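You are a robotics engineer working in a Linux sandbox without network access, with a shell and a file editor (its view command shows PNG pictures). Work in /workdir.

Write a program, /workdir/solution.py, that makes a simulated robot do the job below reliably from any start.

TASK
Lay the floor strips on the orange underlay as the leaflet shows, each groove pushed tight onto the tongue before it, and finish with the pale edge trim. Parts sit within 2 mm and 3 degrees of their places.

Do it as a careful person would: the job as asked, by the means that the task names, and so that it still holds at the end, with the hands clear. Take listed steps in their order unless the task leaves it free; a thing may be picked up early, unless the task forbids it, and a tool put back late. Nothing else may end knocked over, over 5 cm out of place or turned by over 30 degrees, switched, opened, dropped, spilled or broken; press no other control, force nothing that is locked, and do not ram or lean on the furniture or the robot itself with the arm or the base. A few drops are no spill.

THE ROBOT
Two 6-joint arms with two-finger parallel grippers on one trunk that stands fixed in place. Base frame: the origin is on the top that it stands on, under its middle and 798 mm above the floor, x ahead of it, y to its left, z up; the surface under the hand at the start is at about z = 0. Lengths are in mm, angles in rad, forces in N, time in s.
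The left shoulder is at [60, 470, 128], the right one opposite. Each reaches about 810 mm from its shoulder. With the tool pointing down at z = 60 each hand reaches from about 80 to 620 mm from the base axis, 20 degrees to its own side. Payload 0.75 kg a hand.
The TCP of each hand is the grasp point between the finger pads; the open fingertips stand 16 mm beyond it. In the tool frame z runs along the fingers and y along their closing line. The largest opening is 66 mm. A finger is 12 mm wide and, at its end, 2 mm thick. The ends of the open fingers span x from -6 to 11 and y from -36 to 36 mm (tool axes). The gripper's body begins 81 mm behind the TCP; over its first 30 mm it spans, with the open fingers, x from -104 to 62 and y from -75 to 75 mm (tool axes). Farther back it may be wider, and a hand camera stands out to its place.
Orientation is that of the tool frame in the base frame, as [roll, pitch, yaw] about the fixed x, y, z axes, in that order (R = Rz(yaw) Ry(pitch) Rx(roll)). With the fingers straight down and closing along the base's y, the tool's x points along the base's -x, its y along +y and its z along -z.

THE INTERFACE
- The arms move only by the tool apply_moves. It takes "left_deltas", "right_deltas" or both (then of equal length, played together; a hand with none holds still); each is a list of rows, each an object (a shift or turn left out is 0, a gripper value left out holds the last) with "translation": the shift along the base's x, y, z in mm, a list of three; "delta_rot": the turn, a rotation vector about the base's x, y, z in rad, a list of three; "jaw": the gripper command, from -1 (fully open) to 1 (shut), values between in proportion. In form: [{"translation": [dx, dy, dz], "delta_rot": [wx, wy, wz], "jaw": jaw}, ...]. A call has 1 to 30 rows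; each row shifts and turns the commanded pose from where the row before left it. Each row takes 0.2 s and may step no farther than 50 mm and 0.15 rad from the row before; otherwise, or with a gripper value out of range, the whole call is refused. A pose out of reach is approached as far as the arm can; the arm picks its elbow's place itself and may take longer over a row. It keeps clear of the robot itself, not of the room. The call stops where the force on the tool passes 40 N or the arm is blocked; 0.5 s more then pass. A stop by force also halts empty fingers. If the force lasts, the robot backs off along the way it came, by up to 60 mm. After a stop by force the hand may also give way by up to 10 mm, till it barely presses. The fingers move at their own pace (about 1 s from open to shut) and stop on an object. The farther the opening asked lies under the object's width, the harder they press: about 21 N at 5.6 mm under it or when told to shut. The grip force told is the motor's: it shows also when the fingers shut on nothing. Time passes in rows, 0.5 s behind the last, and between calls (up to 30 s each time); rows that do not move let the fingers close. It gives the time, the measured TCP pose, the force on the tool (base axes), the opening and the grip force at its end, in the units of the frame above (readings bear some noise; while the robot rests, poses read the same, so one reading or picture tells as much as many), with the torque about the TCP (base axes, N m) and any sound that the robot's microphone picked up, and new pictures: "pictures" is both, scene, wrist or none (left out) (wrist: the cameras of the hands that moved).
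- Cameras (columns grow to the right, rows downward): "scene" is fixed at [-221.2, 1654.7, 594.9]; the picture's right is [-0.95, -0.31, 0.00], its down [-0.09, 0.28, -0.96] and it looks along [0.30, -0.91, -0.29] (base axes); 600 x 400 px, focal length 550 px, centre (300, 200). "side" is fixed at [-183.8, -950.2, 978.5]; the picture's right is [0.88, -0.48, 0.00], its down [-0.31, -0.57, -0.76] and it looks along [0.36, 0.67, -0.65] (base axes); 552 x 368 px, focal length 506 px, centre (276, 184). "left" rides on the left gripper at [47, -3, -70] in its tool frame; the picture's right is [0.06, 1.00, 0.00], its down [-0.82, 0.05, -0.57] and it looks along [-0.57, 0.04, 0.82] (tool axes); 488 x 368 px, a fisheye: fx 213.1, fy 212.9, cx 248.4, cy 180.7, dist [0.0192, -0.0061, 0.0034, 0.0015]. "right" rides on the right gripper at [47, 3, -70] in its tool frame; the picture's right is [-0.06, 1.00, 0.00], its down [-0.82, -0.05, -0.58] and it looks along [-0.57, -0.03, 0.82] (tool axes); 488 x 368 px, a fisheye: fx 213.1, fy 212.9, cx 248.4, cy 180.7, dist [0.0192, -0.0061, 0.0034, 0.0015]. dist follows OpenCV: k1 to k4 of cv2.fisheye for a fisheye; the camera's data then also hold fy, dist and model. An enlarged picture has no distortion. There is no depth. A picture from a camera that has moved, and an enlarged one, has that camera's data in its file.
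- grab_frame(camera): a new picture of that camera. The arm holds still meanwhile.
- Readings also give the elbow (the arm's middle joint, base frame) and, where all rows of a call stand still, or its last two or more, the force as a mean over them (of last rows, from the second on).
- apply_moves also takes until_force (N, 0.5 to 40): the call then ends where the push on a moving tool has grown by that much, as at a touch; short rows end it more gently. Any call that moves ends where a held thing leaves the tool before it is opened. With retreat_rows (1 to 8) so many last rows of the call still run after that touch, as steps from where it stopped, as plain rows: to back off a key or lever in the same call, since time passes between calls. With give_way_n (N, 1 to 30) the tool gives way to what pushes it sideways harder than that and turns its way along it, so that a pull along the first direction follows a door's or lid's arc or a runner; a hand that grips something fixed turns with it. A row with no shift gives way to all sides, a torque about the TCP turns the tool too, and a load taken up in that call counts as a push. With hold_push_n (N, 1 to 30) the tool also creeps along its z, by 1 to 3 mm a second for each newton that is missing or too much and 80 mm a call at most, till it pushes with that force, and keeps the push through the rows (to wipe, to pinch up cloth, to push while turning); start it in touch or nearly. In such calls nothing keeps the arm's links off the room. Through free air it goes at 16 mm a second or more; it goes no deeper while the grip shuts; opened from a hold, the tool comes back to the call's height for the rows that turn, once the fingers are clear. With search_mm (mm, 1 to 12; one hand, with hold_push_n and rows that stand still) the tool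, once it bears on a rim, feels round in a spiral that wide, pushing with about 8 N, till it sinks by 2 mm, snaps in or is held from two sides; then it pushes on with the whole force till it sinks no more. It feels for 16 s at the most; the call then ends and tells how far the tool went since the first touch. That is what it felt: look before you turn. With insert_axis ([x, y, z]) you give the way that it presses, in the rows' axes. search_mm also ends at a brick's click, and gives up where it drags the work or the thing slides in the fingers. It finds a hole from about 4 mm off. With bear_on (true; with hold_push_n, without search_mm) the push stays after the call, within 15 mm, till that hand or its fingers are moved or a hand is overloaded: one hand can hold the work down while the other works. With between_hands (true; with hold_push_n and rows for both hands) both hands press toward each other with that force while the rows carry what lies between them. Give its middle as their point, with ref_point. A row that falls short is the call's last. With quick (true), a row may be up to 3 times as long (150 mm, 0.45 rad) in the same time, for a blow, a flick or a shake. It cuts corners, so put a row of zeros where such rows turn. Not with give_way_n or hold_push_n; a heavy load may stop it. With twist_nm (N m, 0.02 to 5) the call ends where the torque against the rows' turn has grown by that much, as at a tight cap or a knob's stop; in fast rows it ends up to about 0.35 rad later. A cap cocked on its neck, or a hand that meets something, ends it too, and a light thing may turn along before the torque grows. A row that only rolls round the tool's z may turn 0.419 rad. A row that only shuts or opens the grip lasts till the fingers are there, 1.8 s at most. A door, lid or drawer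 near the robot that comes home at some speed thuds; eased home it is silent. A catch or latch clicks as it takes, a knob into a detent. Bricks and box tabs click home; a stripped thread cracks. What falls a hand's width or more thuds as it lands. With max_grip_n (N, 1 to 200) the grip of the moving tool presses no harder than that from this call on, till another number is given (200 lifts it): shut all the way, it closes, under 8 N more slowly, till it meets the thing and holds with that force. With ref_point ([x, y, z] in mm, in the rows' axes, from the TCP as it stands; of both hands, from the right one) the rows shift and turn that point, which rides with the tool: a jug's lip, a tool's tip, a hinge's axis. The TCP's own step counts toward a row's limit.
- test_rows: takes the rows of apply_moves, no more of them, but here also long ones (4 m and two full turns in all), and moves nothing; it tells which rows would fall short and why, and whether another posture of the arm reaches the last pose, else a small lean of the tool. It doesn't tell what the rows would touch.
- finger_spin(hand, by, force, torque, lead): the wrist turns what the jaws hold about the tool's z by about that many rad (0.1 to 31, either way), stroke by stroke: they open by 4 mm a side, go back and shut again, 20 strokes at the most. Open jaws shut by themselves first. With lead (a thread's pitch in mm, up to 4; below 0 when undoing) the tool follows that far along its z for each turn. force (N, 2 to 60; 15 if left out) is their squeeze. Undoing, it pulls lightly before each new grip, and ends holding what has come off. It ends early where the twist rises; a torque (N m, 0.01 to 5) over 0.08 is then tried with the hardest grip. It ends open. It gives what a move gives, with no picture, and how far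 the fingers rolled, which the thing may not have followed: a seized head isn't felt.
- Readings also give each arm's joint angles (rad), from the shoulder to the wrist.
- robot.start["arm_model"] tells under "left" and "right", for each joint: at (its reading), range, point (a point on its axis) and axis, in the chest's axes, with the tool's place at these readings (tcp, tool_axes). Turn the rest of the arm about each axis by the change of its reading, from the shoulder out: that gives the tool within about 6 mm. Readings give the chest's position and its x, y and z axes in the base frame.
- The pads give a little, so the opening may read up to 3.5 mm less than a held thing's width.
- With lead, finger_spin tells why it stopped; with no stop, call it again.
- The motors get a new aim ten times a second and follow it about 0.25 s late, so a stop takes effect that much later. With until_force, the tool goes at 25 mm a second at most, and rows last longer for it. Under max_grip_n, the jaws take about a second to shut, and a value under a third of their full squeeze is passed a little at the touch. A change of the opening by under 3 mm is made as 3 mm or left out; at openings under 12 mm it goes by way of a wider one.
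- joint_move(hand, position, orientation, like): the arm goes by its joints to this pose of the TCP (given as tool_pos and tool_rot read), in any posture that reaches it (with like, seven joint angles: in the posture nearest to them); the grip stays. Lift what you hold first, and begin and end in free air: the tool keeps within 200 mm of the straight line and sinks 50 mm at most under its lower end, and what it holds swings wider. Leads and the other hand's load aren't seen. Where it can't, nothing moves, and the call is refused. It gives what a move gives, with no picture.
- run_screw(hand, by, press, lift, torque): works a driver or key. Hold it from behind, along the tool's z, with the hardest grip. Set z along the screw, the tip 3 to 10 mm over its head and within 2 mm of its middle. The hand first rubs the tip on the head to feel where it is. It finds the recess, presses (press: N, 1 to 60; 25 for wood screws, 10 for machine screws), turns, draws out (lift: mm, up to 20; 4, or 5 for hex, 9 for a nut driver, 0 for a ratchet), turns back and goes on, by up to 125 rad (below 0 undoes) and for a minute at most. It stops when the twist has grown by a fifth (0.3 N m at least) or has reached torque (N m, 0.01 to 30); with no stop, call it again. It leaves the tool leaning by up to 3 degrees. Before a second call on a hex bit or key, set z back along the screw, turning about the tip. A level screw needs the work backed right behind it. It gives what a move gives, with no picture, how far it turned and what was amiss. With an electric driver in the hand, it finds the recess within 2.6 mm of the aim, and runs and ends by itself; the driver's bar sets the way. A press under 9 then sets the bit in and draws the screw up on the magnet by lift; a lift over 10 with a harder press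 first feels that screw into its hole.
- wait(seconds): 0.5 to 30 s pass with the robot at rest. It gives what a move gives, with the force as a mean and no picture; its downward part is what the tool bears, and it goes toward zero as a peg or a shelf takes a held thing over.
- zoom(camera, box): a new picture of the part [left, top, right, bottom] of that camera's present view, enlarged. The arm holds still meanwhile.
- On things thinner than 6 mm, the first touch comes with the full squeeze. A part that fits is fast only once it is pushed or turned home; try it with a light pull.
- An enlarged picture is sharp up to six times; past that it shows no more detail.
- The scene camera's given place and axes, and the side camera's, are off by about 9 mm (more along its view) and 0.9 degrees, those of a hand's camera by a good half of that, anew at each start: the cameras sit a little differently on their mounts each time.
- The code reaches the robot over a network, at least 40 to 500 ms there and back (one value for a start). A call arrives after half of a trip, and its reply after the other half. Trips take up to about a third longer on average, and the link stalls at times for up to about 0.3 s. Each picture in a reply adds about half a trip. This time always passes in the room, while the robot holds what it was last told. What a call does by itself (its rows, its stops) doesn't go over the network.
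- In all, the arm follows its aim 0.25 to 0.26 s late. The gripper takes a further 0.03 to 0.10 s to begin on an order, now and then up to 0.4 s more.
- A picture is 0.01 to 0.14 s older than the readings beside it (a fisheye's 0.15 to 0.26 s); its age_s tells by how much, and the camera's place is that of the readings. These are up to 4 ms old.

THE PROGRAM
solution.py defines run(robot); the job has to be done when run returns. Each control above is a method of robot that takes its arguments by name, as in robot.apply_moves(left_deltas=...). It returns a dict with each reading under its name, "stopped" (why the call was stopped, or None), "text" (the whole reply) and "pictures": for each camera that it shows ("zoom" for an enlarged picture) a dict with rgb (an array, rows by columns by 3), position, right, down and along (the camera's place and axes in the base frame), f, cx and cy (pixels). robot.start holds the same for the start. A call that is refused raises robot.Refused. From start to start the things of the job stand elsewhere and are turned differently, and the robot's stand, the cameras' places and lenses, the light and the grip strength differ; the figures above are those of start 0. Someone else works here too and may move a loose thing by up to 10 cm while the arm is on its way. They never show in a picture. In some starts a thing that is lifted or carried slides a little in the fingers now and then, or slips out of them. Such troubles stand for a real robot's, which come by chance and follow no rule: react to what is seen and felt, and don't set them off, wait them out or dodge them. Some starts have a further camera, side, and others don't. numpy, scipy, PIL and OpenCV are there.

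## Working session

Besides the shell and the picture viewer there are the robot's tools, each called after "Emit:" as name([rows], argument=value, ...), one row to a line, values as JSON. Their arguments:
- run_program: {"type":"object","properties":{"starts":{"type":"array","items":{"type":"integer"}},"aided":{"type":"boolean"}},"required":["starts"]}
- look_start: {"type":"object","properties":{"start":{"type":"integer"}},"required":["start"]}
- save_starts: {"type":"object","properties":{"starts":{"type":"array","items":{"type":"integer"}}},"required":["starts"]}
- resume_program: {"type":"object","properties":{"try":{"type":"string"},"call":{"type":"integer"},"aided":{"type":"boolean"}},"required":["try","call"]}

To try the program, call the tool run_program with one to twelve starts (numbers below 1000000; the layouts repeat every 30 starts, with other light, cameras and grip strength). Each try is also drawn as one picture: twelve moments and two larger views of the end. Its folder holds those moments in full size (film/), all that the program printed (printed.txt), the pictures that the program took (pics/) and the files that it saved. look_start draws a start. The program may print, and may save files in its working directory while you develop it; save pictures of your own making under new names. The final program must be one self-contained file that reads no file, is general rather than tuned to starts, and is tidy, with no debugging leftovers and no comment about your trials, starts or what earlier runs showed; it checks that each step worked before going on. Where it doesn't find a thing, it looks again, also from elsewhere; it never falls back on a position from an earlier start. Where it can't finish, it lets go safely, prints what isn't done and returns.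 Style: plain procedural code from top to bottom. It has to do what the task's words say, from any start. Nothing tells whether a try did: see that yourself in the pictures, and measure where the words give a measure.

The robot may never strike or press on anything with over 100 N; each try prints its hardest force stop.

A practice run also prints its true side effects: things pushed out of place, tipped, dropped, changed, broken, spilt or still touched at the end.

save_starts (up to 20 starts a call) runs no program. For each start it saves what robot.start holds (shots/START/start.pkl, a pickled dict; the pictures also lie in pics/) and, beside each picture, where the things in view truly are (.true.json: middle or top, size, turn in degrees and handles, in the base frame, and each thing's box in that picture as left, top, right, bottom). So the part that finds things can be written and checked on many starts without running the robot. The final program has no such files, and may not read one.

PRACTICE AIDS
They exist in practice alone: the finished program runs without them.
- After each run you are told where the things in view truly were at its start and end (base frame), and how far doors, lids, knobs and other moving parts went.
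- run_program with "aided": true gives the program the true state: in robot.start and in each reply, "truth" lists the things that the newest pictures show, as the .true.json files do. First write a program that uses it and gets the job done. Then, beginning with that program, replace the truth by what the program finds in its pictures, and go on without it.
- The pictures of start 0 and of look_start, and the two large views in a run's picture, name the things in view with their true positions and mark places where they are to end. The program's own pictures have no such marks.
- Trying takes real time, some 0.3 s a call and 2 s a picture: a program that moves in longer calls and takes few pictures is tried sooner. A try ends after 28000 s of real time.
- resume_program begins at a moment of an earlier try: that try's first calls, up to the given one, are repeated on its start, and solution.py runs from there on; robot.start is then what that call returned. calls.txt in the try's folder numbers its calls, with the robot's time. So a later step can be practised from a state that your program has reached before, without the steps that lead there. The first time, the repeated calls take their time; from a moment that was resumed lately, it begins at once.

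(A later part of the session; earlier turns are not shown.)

```bash
cd /workdir; cat src/a_head.py src/b_move.py src/c_view.py
```

```text
"""Lays the strip floor in the sample bay, row by row, and finishes it with the edge trim.

Poses are 4x4 matrices in the base frame (mm).  The frame of the bay lies on the underlay, with x
along the rows and y toward the back wall.  The frame of a part lies in the middle of its top face,
with x along its length and y toward its groove, so a laid part is turned just as the bay is.
"""
import cv2
import numpy as np
from scipy import ndimage
from scipy.optimize import least_squares
from scipy.spatial import cKDTree
from scipy.spatial.transform import Rotation

# The parts and the bay.
LENGTH = {"long": 140.0, "short": 70.0, "trim": 280.0}
WIDTH = {"long": 45.0, "short": 45.0, "trim": 28.0}
TONGUE = {"long": 5.0, "short": 5.0, "trim": 0.0}
THICK = 15.0
ROWS = [["long", "long"], ["short", "long", "short"], ["long", "long"], ["short", "long", "short"], ["trim"]]
BOARD_Z, UNDERLAY_Z = 9.0, 32.0
BAY_X, BAY_Y, RAIL_X, RAIL_Z, WALL_Y, WALL_Z, STARTER_Y = 156.0, 132.5, 141.0, 9.0, 118.0, 30.0, 92.0
SLOT_PITCH, SLOT_HALF = 56.0, 4.0
SLOTS = [[(-123.5, -25.0), (-6.0, 85.5)], [(-123.5, -80.0), (-61.5, 40.0)]]

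# The robot.
HANDS = ("right", "left")
SIDE = {"right": -1, "left": 1}
UPPER_ARM, FOREARM, HAND_LENGTH, FINGER_TIP = np.array([59.5, 0.0, 300.0]), 300.0, 199.75, 16.0
TAPER = 0.39        # the slope of a finger's back
MAX_REACH = 588.0
TRUNK = 172.0       # how far before the robot's axis an arm has to stay
JOINT_LOW = np.array([-2.4, -1.4, 0.2, -1.4, 0.3, -2.85])
JOINT_HIGH = np.array([2.4, 1.4, 2.55, 1.4, 2.05, 2.85])

# The way of working.
CLEAR_Z = 98.0      # the height of the TCP on its way
SET_BACK = 18.0     # how far before its place a part is set down, to leave room for the finger
TIGHT = 0.48        # the widest dark line that counts as a tight seam
WORK_X = (75.0, 590.0)  # the near and the far end of the work area
HEIGHTS = (22.0, 38.0, 50.0, 62.0)  # where the top of a loose part may be: on the board, on another part, in the bay, on the rows


# ---------------------------------------------------------------- poses

def shift(x=0.0, y=0.0, z=0.0):
    pose = np.eye(4)
    pose[:3, 3] = x, y, z
    return pose


def turn(x=0.0, y=0.0, z=0.0):
    pose = np.eye(4)
    pose[:3, :3] = cv2.Rodrigues(np.array([x, y, z], float))[0]
    return pose


def nudge(six):
    """The pose of three shifts and a rotation vector."""
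    return shift(*six[:3]) @ turn(*six[3:])


def difference(start, end):
    """The three shifts and the rotation vector that lead from start to end, in the axes of start."""
    step = np.linalg.inv(start) @ end
    return np.r_[step[:3, 3], Rotation.from_matrix(step[:3, :3]).as_rotvec()]


def carry(pose, points):
    return np.asarray(points, float) @ pose[:3, :3].T + pose[:3, 3]


def heading(pose):
    return np.arctan2(pose[1, 0], pose[0, 0])


def level(pose, z):
    """The pose laid flat at the height z."""
    return shift(pose[0, 3], pose[1, 3], z) @ turn(z=heading(pose))


def box(x, y, z):
    """The eight corners of a box that is given by its three ranges."""
    return np.array([[a, b, c] for a in x for b in y for c in z], float)


CORNERS = box((-1, 1), (-1, 1), (-1, 1))
EDGES = np.array([(k, k + bit) for k in range(8) for bit in (1, 2, 4) if not k & bit])
DOWN = turn(y=np.pi)
BELOW = np.array([0.0, 0.0, -1.0])


# ---------------------------------------------------------------- kinematics

def shoulder(hand):
    return np.array([60.0, 470.0 * SIDE[hand], 128.0])


def forward(hand, q):
    upper = shift(*shoulder(hand)) @ turn(z=q[0]) @ turn(y=q[1])
    wrist = upper @ shift(*UPPER_ARM) @ turn(y=q[2]) @ shift(z=FOREARM)
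    return wrist @ turn(z=q[3]) @ turn(y=q[4]) @ turn(z=q[5]) @ shift(z=HAND_LENGTH)


def wrist_reach(hand, pose):
    return pose[:3, 3] - HAND_LENGTH * pose[:3, 2] - shoulder(hand)


def inverse(hand, pose):
    wrist = wrist_reach(hand, pose)
    upper, crank = np.linalg.norm(UPPER_ARM), np.arctan2(UPPER_ARM[0], UPPER_ARM[2])
    bend = np.arccos(np.clip((wrist @ wrist - upper ** 2 - FOREARM ** 2) / (2 * upper * FOREARM), -1, 1))
    swing = np.arctan2(wrist[1], wrist[0])
    lift = np.arctan2(np.hypot(*wrist[:2]), wrist[2]) - np.arctan2(FOREARM * np.sin(bend), upper + FOREARM * np.cos(bend))
    rest = (turn(z=swing) @ turn(y=lift + bend)).T[:3, :3] @ pose[:3, :3]
    return np.array([swing, lift - crank, bend + crank, np.arctan2(rest[1, 2], rest[0, 2]),
                     np.arccos(np.clip(rest[2, 2], -1, 1)), np.arctan2(rest[2, 1], -rest[2, 0])])


def read_pose(reply, hand):
    pose = shift(*reply[hand + "_tool_pos"])
    pose[:3, :3] = Rotation.from_euler("xyz", reply[hand + "_tool_rot"]).as_matrix()
    return pose


# ---------------------------------------------------------------- moving the arms

def joints(job, hand):
    """The true joint angles."""
    return inverse(hand, read_pose(job["reply"], hand)) + job["arms"][hand]["offsets"]


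def tool(job, hand):
    """The true pose of the TCP."""
    return forward(hand, joints(job, hand))


def opening(job, hand):
    return job["reply"][hand + "_opening"]


def trunk_room(hand, pose):
    """How far the arm stays outside the room that the robot keeps free round its trunk."""
    x, y, _ = (shoulder(hand) + np.linspace(0, wrist_reach(hand, pose), 20)).T
    return np.hypot(x, y / 1.8).min() - TRUNK


def reachable(hand, pose):
    if np.linalg.norm(wrist_reach(hand, pose)) > MAX_REACH or trunk_room(hand, pose) < 0:
        return False
    q = inverse(hand, pose)
    return bool(((q > JOINT_LOW) & (q < JOINT_HIGH)).all())


def drawn_in(hand, pose):
    """The pose, shifted forward if it lies too near the trunk, and toward the shoulder if it lies too far from that."""
    pose = shift(max(-trunk_room(hand, pose) - 2, 0)) @ pose
    x, y, z = wrist_reach(hand, pose)
    excess = max(1 - np.sqrt((MAX_REACH + 4) ** 2 - z ** 2) / np.hypot(x, y), 0)
    return shift(-excess * x, -excess * y) @ pose


def raised(pose, z=CLEAR_Z):
    """The pose, lifted to the height z if it is lower."""
    return shift(z=max(z - pose[2, 3], 0)) @ pose


def path(hand, start, goal, step):
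    """Poses from start to goal, step mm apart.  The hand turns about the vertical, so what it holds stays level."""
    change = inverse(hand, goal) - inverse(hand, start)
    spin = heading(goal) - heading(start)
    spin += 2 * np.pi * round((change[0] - change[5] - spin) / (2 * np.pi))
    lean = difference(turn(z=spin) @ start, goal)[3:]
    way = goal[:3, 3] - start[:3, 3]
    count = int(max(np.linalg.norm(way) / step, np.hypot(spin, np.linalg.norm(lean)) / 0.13)) + 1
    return [drawn_in(hand, shift(*start[:3, 3] + share * way) @ turn(z=share * spin) @ shift(*-start[:3, 3]) @ start @ turn(*share * lean))
            for share in np.linspace(0, 1, count + 1)[1:]]


def slack(q):
    """How far each joint sags from its command, and how far friction lets it trail on either side of that."""
    upper, fore = turn(y=q[1])[:3, :3], turn(y=q[1] + q[2])[:3, :3]
    wrist = fore @ turn(z=q[3])[:3, :3]
    fingers = (wrist @ turn(y=q[4])[:3, :3])[:, 2]
    lever = (1.8 * (upper @ UPPER_ARM)[0] + FOREARM * fore[0, 2] + 60 * fingers[0]) / 600
    moment = np.cross(fingers, [0, 0, -1])
    sag = np.array([0, 3 + 19 * lever, 3, 9 * moment @ fore[:, 2], 3 + 6 * moment @ wrist[:, 1], 0])
    return sag / 1000, np.array([3.5, 10 + 10.5 * abs(lever), 10, 3, 5, 4.5]) / 1000


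def play(job, hand, rows):
    """Plays rows; tells whether they all ran.  After a stop the commanded pose is no longer known exactly."""
    for first in range(0, len(rows), 30):
        job["reply"] = job["robot"].apply_moves(**{hand + "_deltas": rows[first:first + 30]})
        if job["reply"]["stopped"] or "out of reach" in job["reply"]["text"]:
            job["arms"][hand].update(command=read_pose(job["reply"], hand), goal=tool(job, hand), known=False)
            return False
    return True


def jaw_for(width):
    return float(np.clip(1 - width / 33.0, -1, 1))


def set_jaws(job, hand, width):
    play(job, hand, [{"jaw": jaw_for(width)}])


def swing(job, hand, goal):
    """Goes through free air by the joints, which also makes the commanded pose known; tells whether the arm could."""
    arm = job["arms"][hand]
    command = forward(hand, inverse(hand, goal) - arm["offsets"])
    try:
        job["reply"] = job["robot"].joint_move(hand=hand, position=command[:3, 3].tolist(), like=job["reply"][hand + "_joint angles"],
                                               orientation=Rotation.from_matrix(command[:3, :3]).as_euler("xyz").tolist())
    except job["robot"].Refused:
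        return False
    arm.update(command=command, goal=goal, known=True)
    return True


def move(job, hand, goal, step=35.0, touching=False, width=None):
    """Goes straight to a true pose, leading each joint by what its sag and friction take; tells whether the move ran.

    A move that may touch something goes on from the last goal; a free one corrects and learns from what is read.
    """
    arm = job["arms"][hand]
    start = arm["goal"] if touching else tool(job, hand)
    poses = path(hand, start, goal, step)
    rows, before = [], inverse(hand, start)
    for pose in poses:
        q = inverse(hand, pose)
        way = np.clip((q - before) * len(poses) / 0.002, -1, 1)
        sag, friction = slack(q)
        lead = way * friction - sag + arm["lead"][0] * (1 - way) / 2 + arm["lead"][1] * (1 + way) / 2
        command = forward(hand, q + lead - arm["offsets"])
        translation = command[:3, 3] - arm["command"][:3, 3]
        rotation = Rotation.from_matrix(command[:3, :3] @ arm["command"][:3, :3].T).as_rotvec()
        count = int(max(np.linalg.norm(translation) / 49.5, np.linalg.norm(rotation) / 0.149)) + 1
        rows += [{"translation": (translation / count).tolist(), "delta_rot": (rotation / count).tolist()} for _ in range(count)]
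        arm["command"], before = command, q
    if width is not None:
        rows[0]["jaw"] = jaw_for(width)
        rows += [{}] * int(max(abs(width - opening(job, hand)) / 13 - len(rows), 0))
    arm["goal"] = poses[-1]
    if not play(job, hand, rows + [{}] * (not touching)):
        return False
    if arm["known"] and not touching:
        miss = np.clip(before - joints(job, hand), -0.006, 0.006)
        arm["lead"] = np.clip(arm["lead"] + 0.4 * miss * np.array([way == -1, way == 1]), -0.015, 0.015)
    return True


def settle(job, hand, goal, step=15.0):
    """Goes to a pose and, if the hand comes to rest well off it, once more; tells whether the moves ran."""
    if not move(job, hand, goal, step):
        return False
    return np.linalg.norm((goal - tool(job, hand))[:3, 3]) < 2 or move(job, hand, goal, step)


def shove(job, hand, direction, free, limit, lag, force):
    """Moves along a direction, past the first free mm in short steps, till something holds the hand back or it has gone limit mm.

    It is held back when it falls behind by lag, or by a little and with that much more force.  Tells whether it was.
    """
    start, least, light = job["arms"][hand]["goal"], 1.5, np.inf
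    for distance in np.arange(free, limit + lag + 2, 2.0):
        goal = shift(*direction * distance) @ start
        if not move(job, hand, goal, 6, touching=True):
            return False
        behind, push = (goal - tool(job, hand))[:3, 3] @ direction, -direction @ job["reply"][hand + "_wrist_force"]
        if behind > least + lag or (behind > least + 1.2 and push > light + force):
            return True
        if distance - behind > limit:
            return False
        least, light = np.clip(behind, 0, least), min(light, push)
    return False


def rise(job, hand):
    return tool(job, hand)[2, 3] > CLEAR_Z - 12 or move(job, hand, raised(tool(job, hand)), 20)


def park(job, hand):
    """Takes a hand up and out to its own side."""
    aside = shift(270, 400 * SIDE[hand], 220) @ DOWN
    rise(job, hand)
    if not swing(job, hand, aside):
        move(job, hand, aside)
    job["arms"][hand]["parked"] = True


def working_hand(job):
    return min(HANDS, key=lambda hand: job["arms"][hand]["parked"])


def travel(job, hand, goal, width=None):
    """Goes up, over and down to a pose, with the other hand out of the way; tells whether it got there."""
    for other in HANDS:
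        if other != hand and not job["arms"][other]["parked"]:
            park(job, other)
    job["arms"][hand]["parked"] = False
    if not rise(job, hand):
        return False
    if not job["arms"][hand]["known"]:
        swing(job, hand, drawn_in(hand, raised(tool(job, hand), CLEAR_Z + 20)))
    if goal[2, 3] < CLEAR_Z - 12:
        return move(job, hand, raised(goal), width=width) and move(job, hand, goal, 20)
    return move(job, hand, goal, width=width)


# ---------------------------------------------------------------- pictures

def project(view, points):
    """The pixels at which a view shows points of the base frame."""
    lens = view["picture"]
    x, y, z = np.moveaxis((np.asarray(points, float) - view["camera"][:3, 3]) @ view["camera"][:3, :3], -1, 0)
    if lens.get("model") == "fisheye":
        radius = np.maximum(np.hypot(x, y), 1e-9)
        angle = np.minimum(np.arctan2(radius, z), 1.6)
        scale = angle * np.polyval([*lens["dist"][::-1], 1.0], angle ** 2) / radius
    else:
        scale = 1 / np.maximum(z, 1e-3)
    return np.stack([lens["cx"] - 0.5 + lens["f"] * x * scale,
                     lens["cy"] - 0.5 + lens.get("fy", lens["f"]) * y * scale], -1)


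def sample(image, pixels):
    grid = pixels.reshape(len(pixels), -1, 2).astype(np.float32)
    return cv2.remap(image, grid, None, cv2.INTER_LINEAR).reshape(pixels.shape[:-1] + image.shape[2:])


def hide(view, corners):
    """Marks what lies behind a convex body as not to be used."""
    share = np.linspace(0, 1, 9)[:, None, None, None]
    outline = project(view, corners[:, None] * share + corners[None] * (1 - share)).reshape(-1, 2)
    cv2.fillConvexPoly(view["clear"], cv2.convexHull(np.clip(outline, -4000, 4000).astype(np.int32)), 0)


def make_view(arm, picture, reading, opening):
    """A picture of a hand's camera, with the true place of that camera and a mask of the pixels that show the room."""
    told = shift(*picture["position"])
    told[:3, :3] = Rotation.from_matrix(np.c_[picture["right"], picture["down"], picture["along"]]).as_matrix()
    q = inverse(arm["hand"], reading)
    tool = forward(arm["hand"], q + arm["offsets"])
    mount = np.linalg.inv(reading) @ told
    view = {"hand": arm["hand"], "picture": picture, "q": q, "mount": mount, "tool": tool, "camera": tool @ arm["mount_error"] @ mount,
            "image": cv2.GaussianBlur(picture["rgb"].astype(np.float32), (0, 0), 0.7)}
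    rows, columns = np.indices(picture["rgb"].shape[:2])
    inside = np.ones(rows.shape, bool)
    if picture.get("model") == "fisheye":
        inside = np.hypot(columns - picture["cx"], rows - picture["cy"]) < 1.05 * picture["f"]
    view["clear"] = np.pad(inside[2:-2, 2:-2], 2).astype(np.uint8)
    for side in (-1, 1):
        inner = side * (opening / 2 - 1.5)
        tip = box((-8, 8), (inner, inner + side * 5), (FINGER_TIP + 2,))
        root = box((-30, 18), (inner, inner + side * 45), (-58,))
        hide(view, carry(tool, np.r_[tip, root]))
    return view


# ---------------------------------------------------------------- edges

def edge(start, end, outward, spacing):
    """Sites along an edge of a model, each with its place, half a step along the edge and the outward direction."""
    start, end = np.array(start, float), np.array(end, float)
    count = max(1, int(round(np.linalg.norm(end - start) / spacing)))
    step = (end - start) / count
    return [np.r_[start + step * (k + 0.5), step / 2, outward] for k in range(count)]


def look_across(view, pose, sites, reach, count):
    """Samples a view in so many steps across each site of a model, as far as reach (mm) to either side.

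    Gives the size of a step (pixels), the colours, which of them show the room, and by how many pixels
    each site moves outward with each of the six ways in which the model can move.
    """
    points = carry(pose, sites[:, :3])
    pixels = project(view, points)
    along = project(view, points + sites[:, 3:6] @ pose[:3, :3].T) - pixels
    outward = project(view, points + sites[:, 6:9] @ pose[:3, :3].T) - pixels
    normal = along[:, ::-1] * [-1, 1] / np.maximum(np.linalg.norm(along, axis=1, keepdims=True), 1e-9)
    scale = (normal * outward).sum(1, keepdims=True)
    normal *= np.sign(scale)
    step = (np.clip(np.abs(scale) * reach, 2.0, count) + 1.5) / (count // 2)
    lines = pixels[:, None] + np.linspace(-0.8, 0.8, 5)[:, None] * along[:, None]
    probes = lines[:, :, None] + (np.arange(count) - count // 2)[:, None] * (step * normal)[:, None, None]
    usable = sample(view["clear"], probes).all(1) & (np.abs(scale) > 0.25)
    slope = np.stack([((project(view, points + 0.1 * axis) - pixels) * normal).sum(1) / 0.1 for axis in pose[:3, :3].T], 1)
    return step, sample(view["image"], probes).mean(1), ndimage.minimum_filter1d(usable, 3, axis=1), np.c_[slope, np.cross(sites[:, :3], slope)]


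def crests(strength, usable):
    """Keeps the strength of an edge only where it peaks."""
    peaks = (strength == ndimage.maximum_filter1d(strength, 3, axis=1)) & usable
    peaks[:, [0, -1]] = False
    return np.maximum(strength, 0) * peaks


def tinted(colours):
    """Makes changes of hue count more than changes of shade."""
    return 2 * colours - 1.2 * colours.mean(-1, keepdims=True)
```

```bash
cd /workdir; cat src/d_bay.py src/e_part.py
```

```text
# ---------------------------------------------------------------- the bay

ORANGE, BRIGHT = (1.2, -1.5, 0.0), (0.58, 0.58, 0.58)


def bay_sites(view, bay, front):
    """The edges of the bay that a view can show while the underlay is bare up to y = front, and the colour that falls off at each."""
    eye = carry(np.linalg.inv(bay), view["camera"][:3, 3])
    front = front - 4 - THICK * max(eye[1] - front, 0) / max(eye[2] - THICK, 20)
    inner, outer = edge((-135, -BAY_Y, 0), (135, -BAY_Y, 0), (0, -1, 0), 10), []
    for column in range(-2, 3):
        x = column * SLOT_PITCH
        for near, far in SLOTS[column % 2]:
            for side in (-1, 1):
                inner += edge((x + side * SLOT_HALF, near + 5, 0), (x + side * SLOT_HALF, far - 5, 0), (-side, 0, 0), 14)
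            inner += edge((x - 1, near, 0), (x + 1, near, 0), (0, 1, 0), 2) + edge((x - 1, far, 0), (x + 1, far, 0), (0, -1, 0), 2)
    for side in (-1, 1):
        z = RAIL_Z if side * eye[0] > RAIL_X else 0
        inner += edge((side * RAIL_X, -128, z), (side * RAIL_X, 80, z), (side, 0, 0), 10)
        if side * eye[0] < BAY_X:
            outer += edge((side * BAY_X, -128, RAIL_Z), (side * BAY_X, 90, RAIL_Z), (side, 0, 0), 10)
    if eye[1] < BAY_Y:
        outer += edge((-150, BAY_Y, WALL_Z), (150, BAY_Y, WALL_Z), (0, 1, 0), 10)
    inner = [site for site in inner if site[1] < front]
    return np.array(inner + outer), np.array([ORANGE] * len(inner) + [BRIGHT] * len(outer))


def fit_bay(view, bay, front, reaches, freedom):
    """Moves the bay from a guess till its edges lie on those of a view; freedom is how far each of its six ways may be off.

    Gives the pose, the share of the edges in view that were found, and their number.
    """
    sites, falling = bay_sites(view, bay, front)
    pose, each, stiffness = bay, np.arange(len(sites)), 1 / np.square(freedom)
    for reach in reaches:
        step, colours, usable, slopes = look_across(view, pose, sites, reach, 41)
        strength = -np.einsum("nmc,nc->nm", np.gradient(colours, axis=1), falling) / (colours.mean((1, 2))[:, None] + 12) / step
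        peaks, seen = crests(strength, usable), usable[:, 18:23].all(1)
        best = np.clip((peaks * np.exp(-np.linspace(-1.2, 1.2, 41) ** 2)).argmax(1), 1, 39)
        before, top, after = (strength[each, best + k] for k in (-1, 0, 1))
        offset = (best - 20 + np.clip(0.5 * (before - after) / np.minimum(before - 2 * top + after, -1e-9), -0.5, 0.5)) * step[:, 0]
        trust = np.clip(peaks[each, best] / 0.03 - 0.3, 0, 1) * seen
        room = np.maximum(0.3 * reach * np.linalg.norm(slopes[:, :3], axis=1), 0.5)
        change = np.zeros(6)
        for _ in range(4):
            weight = trust / (1 + ((slopes @ change - offset) / room) ** 2) ** 2 / room ** 2
            change = np.linalg.solve(slopes.T @ (slopes * weight[:, None]) + np.diag(stiffness),
                                     slopes.T @ (weight * offset) - stiffness * difference(bay, pose))
        pose = pose @ nudge(change)
    found = ((trust > 0.2) & (np.abs(slopes @ change - offset) < 1.5 * room)).sum()
    return pose, found / max(seen.sum(), 30), found


def ground_grid(middle, half, z, step):
    """The points of a level square; its rows run along y and its columns along x."""
    x, y = np.meshgrid(*(np.arange(-half, half + step / 2, step) + m for m in middle[:2]))
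    return np.stack([x, y, np.full(x.shape, float(z))], -1)


def orangeness(view, points):
    """How orange the view is at the points, and which of them it shows."""
    pixels = project(view, points)
    red, green, _ = np.moveaxis(sample(view["image"], pixels), -1, 0) + 8
    return (red - green) / (red + green), sample(view["clear"], pixels) > 0


def is_orange(points, front):
    """Which points of the bay's frame lie on bare underlay."""
    x, y = points[..., 0], points[..., 1]
    bare = (np.abs(x) < RAIL_X) & (y > -BAY_Y) & (y < front)
    for column in range(-2, 3):
        for near, far in SLOTS[column % 2]:
            bare &= (np.abs(x - column * SLOT_PITCH) > SLOT_HALF) | (y < near) | (y > far)
    return bare


def detail(values, known, step):
    """Keeps the changes over about a centimetre in a map with gaps."""
    known = known.astype(np.float32)
    fine, coarse = (cv2.GaussianBlur(values.astype(np.float32) * known, (0, 0), size / step)
                    / (cv2.GaussianBlur(known, (0, 0), size / step) + 1e-3) for size in (3.0, 16.0))
    return (fine - coarse) * known


def bay_likeness(view, bay, front):
    """How well the orange in a view agrees with the bare underlay of a bay at this pose, from -1 to 1; near 0 if little of it shows."""
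    grid = ground_grid((0, 0), BAY_X, 0, 2.0)[12:-12]
    (orange, known), bare = orangeness(view, carry(bay, grid)), is_orange(grid, front)
    seen, expected = detail(orange, known, 2.0), detail(bare, known, 2.0)
    return (seen * expected).sum() / (np.linalg.norm(seen) * np.linalg.norm(expected) + 1e-9) * min((bare & known).sum() / 1400, 1)


def search_bay(view, middle, front):
    """Finds the bay anywhere in a view by the pattern of its bare underlay.  Gives what fit_bay gives."""
    step, half = 3.0, 180.0
    grid = ground_grid(middle, 360.0, UNDERLAY_Z, step)
    seen = detail(*orangeness(view, grid), step)
    guesses = []
    for angle in np.arange(0, 2 * np.pi, np.radians(4)):
        points = carry(turn(z=-angle), ground_grid((0, 0), half, 0, step))
        known = (np.abs(points[..., 0]) < BAY_X) & (np.abs(points[..., 1]) < BAY_Y + 12)
        score = cv2.matchTemplate(seen, detail(is_orange(points, front), known, step), cv2.TM_CCORR)
        for row, column in np.argwhere(score == ndimage.maximum_filter(score, 9)):
            guesses.append((score[row, column], shift(*grid[row + int(half / step), column + int(half / step)]) @ turn(z=angle)))
    tried = []
    for _, guess in sorted(guesses, key=lambda entry: -entry[0])[:150]:
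        if len(tried) < 12 and all(np.linalg.norm(difference(other, guess) * [1, 1, 1, 100, 100, 100]) > 18 for other in tried):
            tried.append(guess)
    best = best_bay(view, tried, front)[0]
    return best_bay(view, [best @ way @ shift(y=y) for way in (np.eye(4), shift(y=front - BAY_Y) @ turn(z=np.pi))
                           for y in (0, -10, 10, -22, 22)], front)


def best_bay(view, guesses, front):
    """Fits the bay from each rough guess and keeps the likeliest fit."""
    fits = [fit_bay(view, guess, front, (12, 9, 6, 4, 3, 2), (25, 25, 15, 0.08, 0.08, 0.1)) for guess in guesses]
    return max(fits, key=lambda result: bay_likeness(view, result[0], front) * result[2] ** 0.25)


def calibrate(arms, sightings, touches, bay):
    """Finds the joint offsets and camera mounts with which all sightings show the bay at one place; gives that place.

    Touches are a hand with the joint angles at which its fingertips met the underlay.
    """
    corners = box((-100, 100), (-100, 100), (0,))
    spread = np.tile(np.r_[[0.03] * 6, [3.5] * 3, [0.008] * 3], 2)

    def misses(values):
        place = level(bay, UNDERLAY_Z) @ nudge([*values[24:26], 0, 0, 0, values[26]])
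        errors = dict(zip(HANDS, (values[:24] * spread).reshape(2, 12)))
        seen = [forward(view["hand"], view["q"] + errors[view["hand"]][:6]) @ nudge(errors[view["hand"]][6:]) @ view["mount"]
                @ np.linalg.inv(view["camera"]) @ pose for view, pose in sightings]
        tips = [carry(forward(hand, q + errors[hand][:6]), (0, 0, FINGER_TIP))[2] - UNDERLAY_Z for hand, q in touches]
        return np.r_[np.ravel([carry(pose, corners) - carry(place, corners) for pose in seen]), np.repeat(tips, 3), values[:24]]

    values = least_squares(misses, np.zeros(27), loss="soft_l1", f_scale=1.5, ftol=1e-4, x_scale="jac").x
    for hand, errors in zip(HANDS, (values[:24] * spread).reshape(2, 12)):
        arms[hand]["offsets"], arms[hand]["mount_error"] = errors[:6], nudge(errors[6:])
    return level(bay, UNDERLAY_Z) @ nudge([*values[24:26], 0, 0, 0, values[26]])


# ---------------------------------------------------------------- the parts

LYING = (3, 3, 5, 0.025, 0.04, 0.03)    # how far the pose of a part may be off a rough sighting
LEANING = (3, 3, 5, 0.08, 0.06, 0.03)   # if the part may lean
KNOWN = (2, 2.5, 2.5, 0.02, 0.02, 0.025)    # and off a close sighting


def part_box(kind, margin=0.0):
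    half = LENGTH[kind] / 2 + margin
    return box((-half, half), (-WIDTH[kind] / 2 - TONGUE[kind] - margin, WIDTH[kind] / 2 + margin), (-THICK, 0))


def part_sites(view, kind, pose):
    """The edges of a part that a view can tell apart, and for each site the side of the top face that it is on, or -1."""
    eye = carry(np.linalg.inv(pose), view["camera"][:3, 3])
    half = np.array([LENGTH[kind], WIDTH[kind], 0]) / 2
    sites, sides = [], []
    for side, outward in enumerate(np.array([(1, 0, 0), (-1, 0, 0), (0, 1, 0), (0, -1, 0)], float)):
        along = np.abs(outward[[1, 0, 2]]) * (half - 3)
        slant = (eye @ outward - half @ np.abs(outward)) / max(eye[2], 20)
        tongue = [(TONGUE[kind], 5.3), (TONGUE[kind], 10)] if outward[1] < 0 and TONGUE[kind] else []
        shown = -np.inf
        for out, down in [(0, 0), *tongue, (0, THICK)]:
            if out + down * slant > shown + 2:
                shown, middle = out + down * slant, outward * (half + out) - (0, 0, down)
                sites += edge(middle - along, middle + along, outward, 5 if outward[0] else 8)
                sides += [-1 if down else side] * (len(sites) - len(sides))
    return np.array(sites), np.array(sides)


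def fit_part(view, kind, guess, freedom):
    """Finds a part near a guess with a crowd of poses that gathers where the most edges are met.

    Freedom is how far each of its six ways is likely to be off.  Gives a part with its pose, the merit of that pose
    beside others, a score from 0 to 1 for how well the view shows its whole outline, the points of that outline
    that lie on edges, and whether they are enough to pin the part down.
    """
    chance, pose = np.random.default_rng(0), guess
    for spread, blurs in ((freedom, np.geomspace(1.6, 0.6, 10)), (np.minimum(freedom, (1.5, 1, 1, 0.03, 0.02, 0.015)), np.geomspace(0.7, 0.4, 6))):
        sites, sides = part_sites(view, kind, pose)
        reach, each, offset = 2.5 * max(spread[:2]) + 4, np.arange(len(sites)), difference(guess, pose)
        step, colours, usable, slopes = look_across(view, pose, sites, reach, 101)
        changes = tinted(np.gradient(colours, axis=1) / (colours.mean(1, keepdims=True) + 12))
        worth = crests(np.linalg.norm(changes, axis=2) / step - 0.015, usable)
        worth /= worth + 0.03
        crowd = chance.standard_t(4, (3000, 6)) * spread
        for blur in 50 * blurs / reach:
            near = np.max([np.roll(worth, k, 1) * np.exp(-0.5 * (k / blur) ** 2) for k in range(-int(3 * blur), int(3 * blur) + 1)], 0)
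            near = np.where(usable, near, 0.25)
            near[:, [0, -1]] = 0
            met = near[each, np.clip(crowd @ (slopes / step).T + 50.5, 0, 100).astype(int)]
            merit = (met - 0.25).sum(1) - 1.5 * np.log1p(np.square((crowd + offset) / freedom) / 2).sum(1)
            best = np.argsort(-merit)[:150]
            scatter = chance.multivariate_normal(np.zeros(6), np.cov(crowd[best].T), 1200) * chance.choice([0.15, 0.4, 1], (1200, 1))
            crowd = np.r_[crowd[best], np.repeat(crowd[best], 8, 0) + scatter]
        pose = pose @ nudge(crowd[0])
    seen = [usable[:, 48:53].all(1) & (sides == side) for side in range(4)]
    shares = np.array([met[best[0], side].mean() if side.sum() >= 3 else 0.4 for side in seen])
    return {"kind": kind, "pose": pose, "merit": merit[best[0]], "score": (shares.min() + shares.mean()) / 2,
            "outline": carry(pose, sites[(sides >= 0) & (met[best[0]] > 0.5), :3]),
            "pinned": bool(shares[2:].min() > 0.45 and shares[:2].max() >= 0.4),
            "sided": False, "flipped": False, "fallen": False, "fumbles": 0}


def fit_either_way(view, kind, guess, freedom):
    """Fits a part with its groove on either side; the likelier one comes first."""
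    return sorted((fit_part(view, kind, guess @ turn(z=way), freedom) for way in (0, np.pi)), key=lambda part: -part["merit"])


def ridges(plan, known):
    """How plainly a map shows an edge that runs along its rows near each point, from 0 to 1."""
    fall = cv2.blur(np.gradient(plan, axis=0), (7, 1))
    strength = np.sqrt(cv2.transform(fall * fall, np.ones((1, 3))))
    worth = np.maximum(strength - 0.03, 0) * (strength == cv2.dilate(strength, np.ones((3, 1))))
    worth /= worth + 0.03
    return np.where(known, np.maximum(cv2.dilate(worth, np.ones((3, 1))), 0.8 * cv2.dilate(worth, np.ones((5, 1)))), np.float32(0.5))


def outlines(view, middle, half, z):
    """Looks for plain, warm-coloured rectangles of the parts' sizes about the height z.  Gives them as parts, the plainest first."""
    step = 1.6
    grid = ground_grid((0, 0), half, 0, step)
    pixels, centre = project(view, grid + (*middle[:2], z)), [(len(grid) - 1) / 2] * 2
    whole = np.dstack([tinted(np.log(sample(view["image"], pixels) + 12)), cv2.erode(sample(view["clear"], pixels), np.ones((3, 3)))])
    found = []
    for angle in range(0, 180, 3):
        turned = cv2.warpAffine(whole, cv2.getRotationMatrix2D(centre, angle, 1), grid.shape[:2])
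        plan, known = turned[..., :3], turned[..., 3] > 0.99
        lengthwise, crosswise = ridges(plan, known), ridges(plan.swapaxes(0, 1), known.T).T
        plain = np.where(known, plan[..., 0] - plan[..., 2] > 0.2, np.float32(0.6)) - (lengthwise + crosswise) / 2
        for kind in LENGTH:
            x, y = round(LENGTH[kind] / 2 / step), round(WIDTH[kind] / 2 / step)
            sides, ends = cv2.blur(lengthwise, (2 * x - 5, 1)), cv2.blur(crosswise, (1, 2 * y - 5))
            four = [np.roll(sides, y, 0), np.roll(sides, -y, 0), np.roll(ends, x, 1), np.roll(ends, -x, 1)]
            split = cv2.dilate(cv2.blur(crosswise * known, (1, 2 * y - 7)), np.ones((1, 2 * x - 13)))
            score = (np.min(four, 0) + np.mean(four, 0)) / 2 + cv2.blur(plain, (2 * x - 9, 2 * y - 9)) - 1 - 0.4 * split
            for row, column in np.argwhere((score > 0.22) & (score == cv2.dilate(score, np.ones((9, 9))))):
                pose = shift(*middle[:2], z) @ turn(z=np.radians(angle)) @ shift(*grid[row, column])
                found.append({"kind": kind, "pose": pose, "score": float(score[row, column])})
    found = [part for kind in LENGTH for part in best_apart([part for part in found if part["kind"] == kind])]
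    return sorted(found, key=lambda part: -part["score"])[:40]


def overlap(part, other):
    """Whether two parts would lie partly over the same ground."""
    core = np.linspace((10 - LENGTH[part["kind"]] / 2, 0, 0), (LENGTH[part["kind"]] / 2 - 10, 0, 0), 12)
    x, y, _ = np.abs(carry(np.linalg.inv(other["pose"]) @ part["pose"], core)).T
    return ((x < LENGTH[other["kind"]] / 2) & (y < WIDTH[other["kind"]] / 2 + 6)).any()


def best_apart(parts):
    """Of parts that overlap, keeps the one with the best score."""
    kept = []
    for part in sorted(parts, key=lambda part: -part["score"]):
        if not any(overlap(part, other) for other in kept):
            kept.append(part)
    return kept


def hue(view, part):
    """How much redder than green, and how much greener than blue, the upper face of a part looks."""
    pixels = project(view, carry(part["pose"], ground_grid((0, 0), 9, 0, 3) * (LENGTH[part["kind"]] / 30, 1, 1)))
    shown = sample(view["clear"], pixels) > 0
    return -np.diff(np.median(np.log(sample(view["image"], pixels)[shown] + 12), axis=0)) if shown.any() else np.zeros(2)


def is_wood(arm, colour):
    """Whether a hue is that of wood, rather than of the underlay, red paint or grey board."""
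    return colour[1] > max(0.35 * colour[0], 0.05) and colour[0] < arm["wood"][0] + 0.13


def is_pale(arm, colour):
    """Whether a hue is that of a strip's bare underside, rather than of its top."""
    return colour[0] < arm["wood"][0] - 0.06 and np.arctan2(*colour) < np.arctan2(*arm["wood"]) - 0.15


def is_steep(part):
    return part["pose"][2, 2] < 0.72


def flank_shade(view, pose, side):
    """How much darker the middle of a flank of the trim is than its foot; the groove makes it so.  None if it isn't in view."""
    x, z = np.meshgrid(np.arange(-30, 30.0), np.arange(4, -19, -0.5))
    pixels = project(view, carry(pose, np.stack([x, np.full(x.shape, side * WIDTH["trim"] / 2), z], -1)))
    shown = sample(view["clear"], pixels).all(0)
    if shown.sum() < 15:
        return None
    shade = np.median(np.log(sample(view["image"], pixels).mean(2) + 12)[:, shown], 1)
    top = np.diff(shade[:17]).argmin() + 1
    return shade[top + 22:top + 27].mean() - shade[top + 12:top + 19].mean()


def seam_width(view, pose, x):
    """The width of the dark line, over 20 mm about x, along the x axis of a pose.  None if it isn't in view."""
    along, across = np.meshgrid(np.arange(x - 10, x + 10, 0.5), np.arange(-9, 9, 0.25))
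    pixels = project(view, carry(pose, np.stack([along, across, 0 * along], -1)))
    if not sample(view["clear"], pixels).all():
        return None
    shade = sample(view["picture"]["rgb"].astype(np.float32), pixels).mean((1, 2)) + 5
    return 0.25 * np.convolve(1 - shade / ndimage.grey_closing(shade, 25), np.ones(17)).max()


# ---------------------------------------------------------------- parts that have tumbled

MAP_HALF, MAP_STEP = 270.0, 1.35


def cells(points, middle):
    """Where points lie in a map of the ground round middle, as column + row * 1j."""
    x, y = np.moveaxis(np.clip(points[..., :2] - middle + MAP_HALF, 0, 2 * MAP_HALF) / MAP_STEP + 0.5, -1, 0)
    return x + 1j * y


def edge_maps(view, middle, fixed):
    """Maps of the edges in a view, cast onto the ground, in three degrees of blur and for 16 directions.

    Edges that pass through the fixed points count less.
    """
    pixels = project(view, ground_grid(middle, MAP_HALF, 0, MAP_STEP))
    down, across = np.gradient(tinted(np.log(sample(view["image"], pixels) + 12)), axis=(0, 1))
    tensor = ndimage.gaussian_filter(((across + 1j * down) ** 2).sum(2), 1)
    strength = np.sqrt(np.abs(tensor))
    worth = np.maximum(strength - 0.02, 0) * (strength > 1.1 * ndimage.gaussian_filter(strength, 1.5))
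    known = cv2.erode(sample(view["clear"], pixels), np.ones((5, 5)))
    new = np.isinf(cKDTree(project(view, fixed)).query(pixels, distance_upper_bound=2.0)[0])
    worth = worth / (worth + 0.025) * known * np.where(new, 1, 0.35)
    ways = [np.float32(worth * np.exp(-5 - 5 * np.cos(np.angle(tensor) - angle))) for angle in np.arange(16) * np.pi / 8]
    near = [[cv2.GaussianBlur(cv2.dilate(way, np.ones((size, size))), (0, 0), size / 2.5) for way in ways] for size in (5, 3, 2)]
    return np.array([[(way - 0.12 - 0.6 * cv2.GaussianBlur(way, (0, 0), 9)) * known for way in blurred] for blurred in near])


def height_map(obstacles, middle):
    """How high the board and the obstacles on it stand, with the rims of the obstacles left out."""
    heights = np.full(ground_grid(middle, MAP_HALF, 0, MAP_STEP).shape[:2], BOARD_Z, np.float32)
    for top in sorted((carry(pose, corners[1::2]) for pose, corners in obstacles), key=lambda top: top[:, 2].min()):
        spots = cells(top, middle)
        cv2.fillConvexPoly(heights, cv2.convexHull(np.c_[spots.real, spots.imag].astype(np.int32)), top[:, 2].min())
    return cv2.erode(heights, np.ones((7, 7)))


def sunk(heights, middle, half, centres, axes):
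    """How deep each of many boxes reaches under a map of heights."""
    points = centres[:, None] + (box((-1, 0, 1), (-1, 0, 1), (-1, 1)) * half) @ axes.swapaxes(1, 2)
    spots = cells(points, middle)
    return (heights[spots.imag.astype(int), spots.real.astype(int)] - points[..., 2]).max(1)


def support(eye, maps, middle, half, centres, axes):
    """How well the edges that each of many boxes shows to an eye are met in its maps."""
    corners = centres[:, None] + (CORNERS * half) @ axes.swapaxes(1, 2)
    shown = ((eye - centres)[:, None] @ axes * CORNERS[EDGES].mean(1) > half + 12).any(2)
    spots = cells(eye + (corners - eye) * eye[2] / (eye[2] - corners[..., 2:]), middle).astype(np.complex64)
    start, run = spots[:, EDGES[:, 0]], spots[:, EDGES[:, 1]] - spots[:, EDGES[:, 0]]
    way = np.rint(np.angle(run) * 16 / np.pi).astype(int) % 16
    met = [maps[way, spot.imag.astype(int), spot.real.astype(int)] for spot in (start + share * run for share in (0.08, 0.29, 0.5, 0.71, 0.92))]
    return (np.mean(met, 0) * np.sqrt(np.abs(run)) * shown).sum(1)


def tumbled_parts(views, kind, middle, spread, obstacles, fixed):
    """Finds parts that lie in any way on the obstacles round a point, with boxes that climb toward the edges in several views.

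    Gives them with their upper face as the top, the plainest first.
    """
    chance, count = np.random.default_rng(len(views)), 200000
    half, heights = np.array([LENGTH[kind], WIDTH[kind], THICK]) / 2, height_map(obstacles, middle)
    seen = [(view["camera"][:3, 3], edge_maps(view, middle, fixed)) for view in views]

    def merits(blur):
        met = np.mean([support(eye, maps[blur], middle, half, centres, axes) for eye, maps in seen], 0)
        depth = sunk(heights, middle, half, centres, axes)
        return met - np.maximum(depth - 3, 0) - np.clip(0.15 * (-depth - 4), 0, 3)

    angles = np.c_[chance.standard_t(2, (count, 2)) * (0.4, 12 / half[0]), chance.uniform(0, np.pi, count)]
    centres, axes = np.c_[chance.normal(middle, spread, (count, 2)), np.zeros(count)], Rotation.from_euler("xyz", angles).as_matrix()
    centres[:, 2] = sunk(heights, middle, half, centres, axes) + 3 * chance.standard_t(2, count).clip(-1, 8)
    merit = merits(0)
    for stage, count in enumerate(np.geomspace(4000, 100, 24).astype(int)):
        order = np.argsort(-merit)[:3 * count]
        kinds = np.c_[centres[order] / 5, 3 * np.abs(axes[order, 2, 1:])].round()
        best = np.repeat(order[np.sort(np.unique(kinds, axis=0, return_index=True)[1])[:count]], 12)
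        steps = chance.standard_t(3, (len(best), 6)) * (5, 2, 4, 0.15, 5 / half[0], 2 / half[0]) * chance.choice([0.15, 0.4, 1], (len(best), 1))
        steps[::12] = 0
        centres = centres[best] + np.einsum("nij,nj->ni", axes[best], steps[:, :3])
        axes = axes[best] @ Rotation.from_rotvec(steps[:, 3:]).as_matrix()
        merit = merits(stage // 8)
        best = merit.reshape(-1, 12).argmax(1) + np.arange(0, len(best), 12)
        centres, axes, merit = centres[best], axes[best], merit[best]
    poses = [shift(*centre) @ turn(*Rotation.from_matrix(way).as_rotvec()) for centre, way in zip(centres, axes)]
    return best_apart([{"kind": kind, "pose": pose @ turn(x=np.pi * (pose[2, 2] < 0)) @ shift(z=THICK / 2), "score": score / 20}
                       for pose, score in zip(poses, merit)])
```

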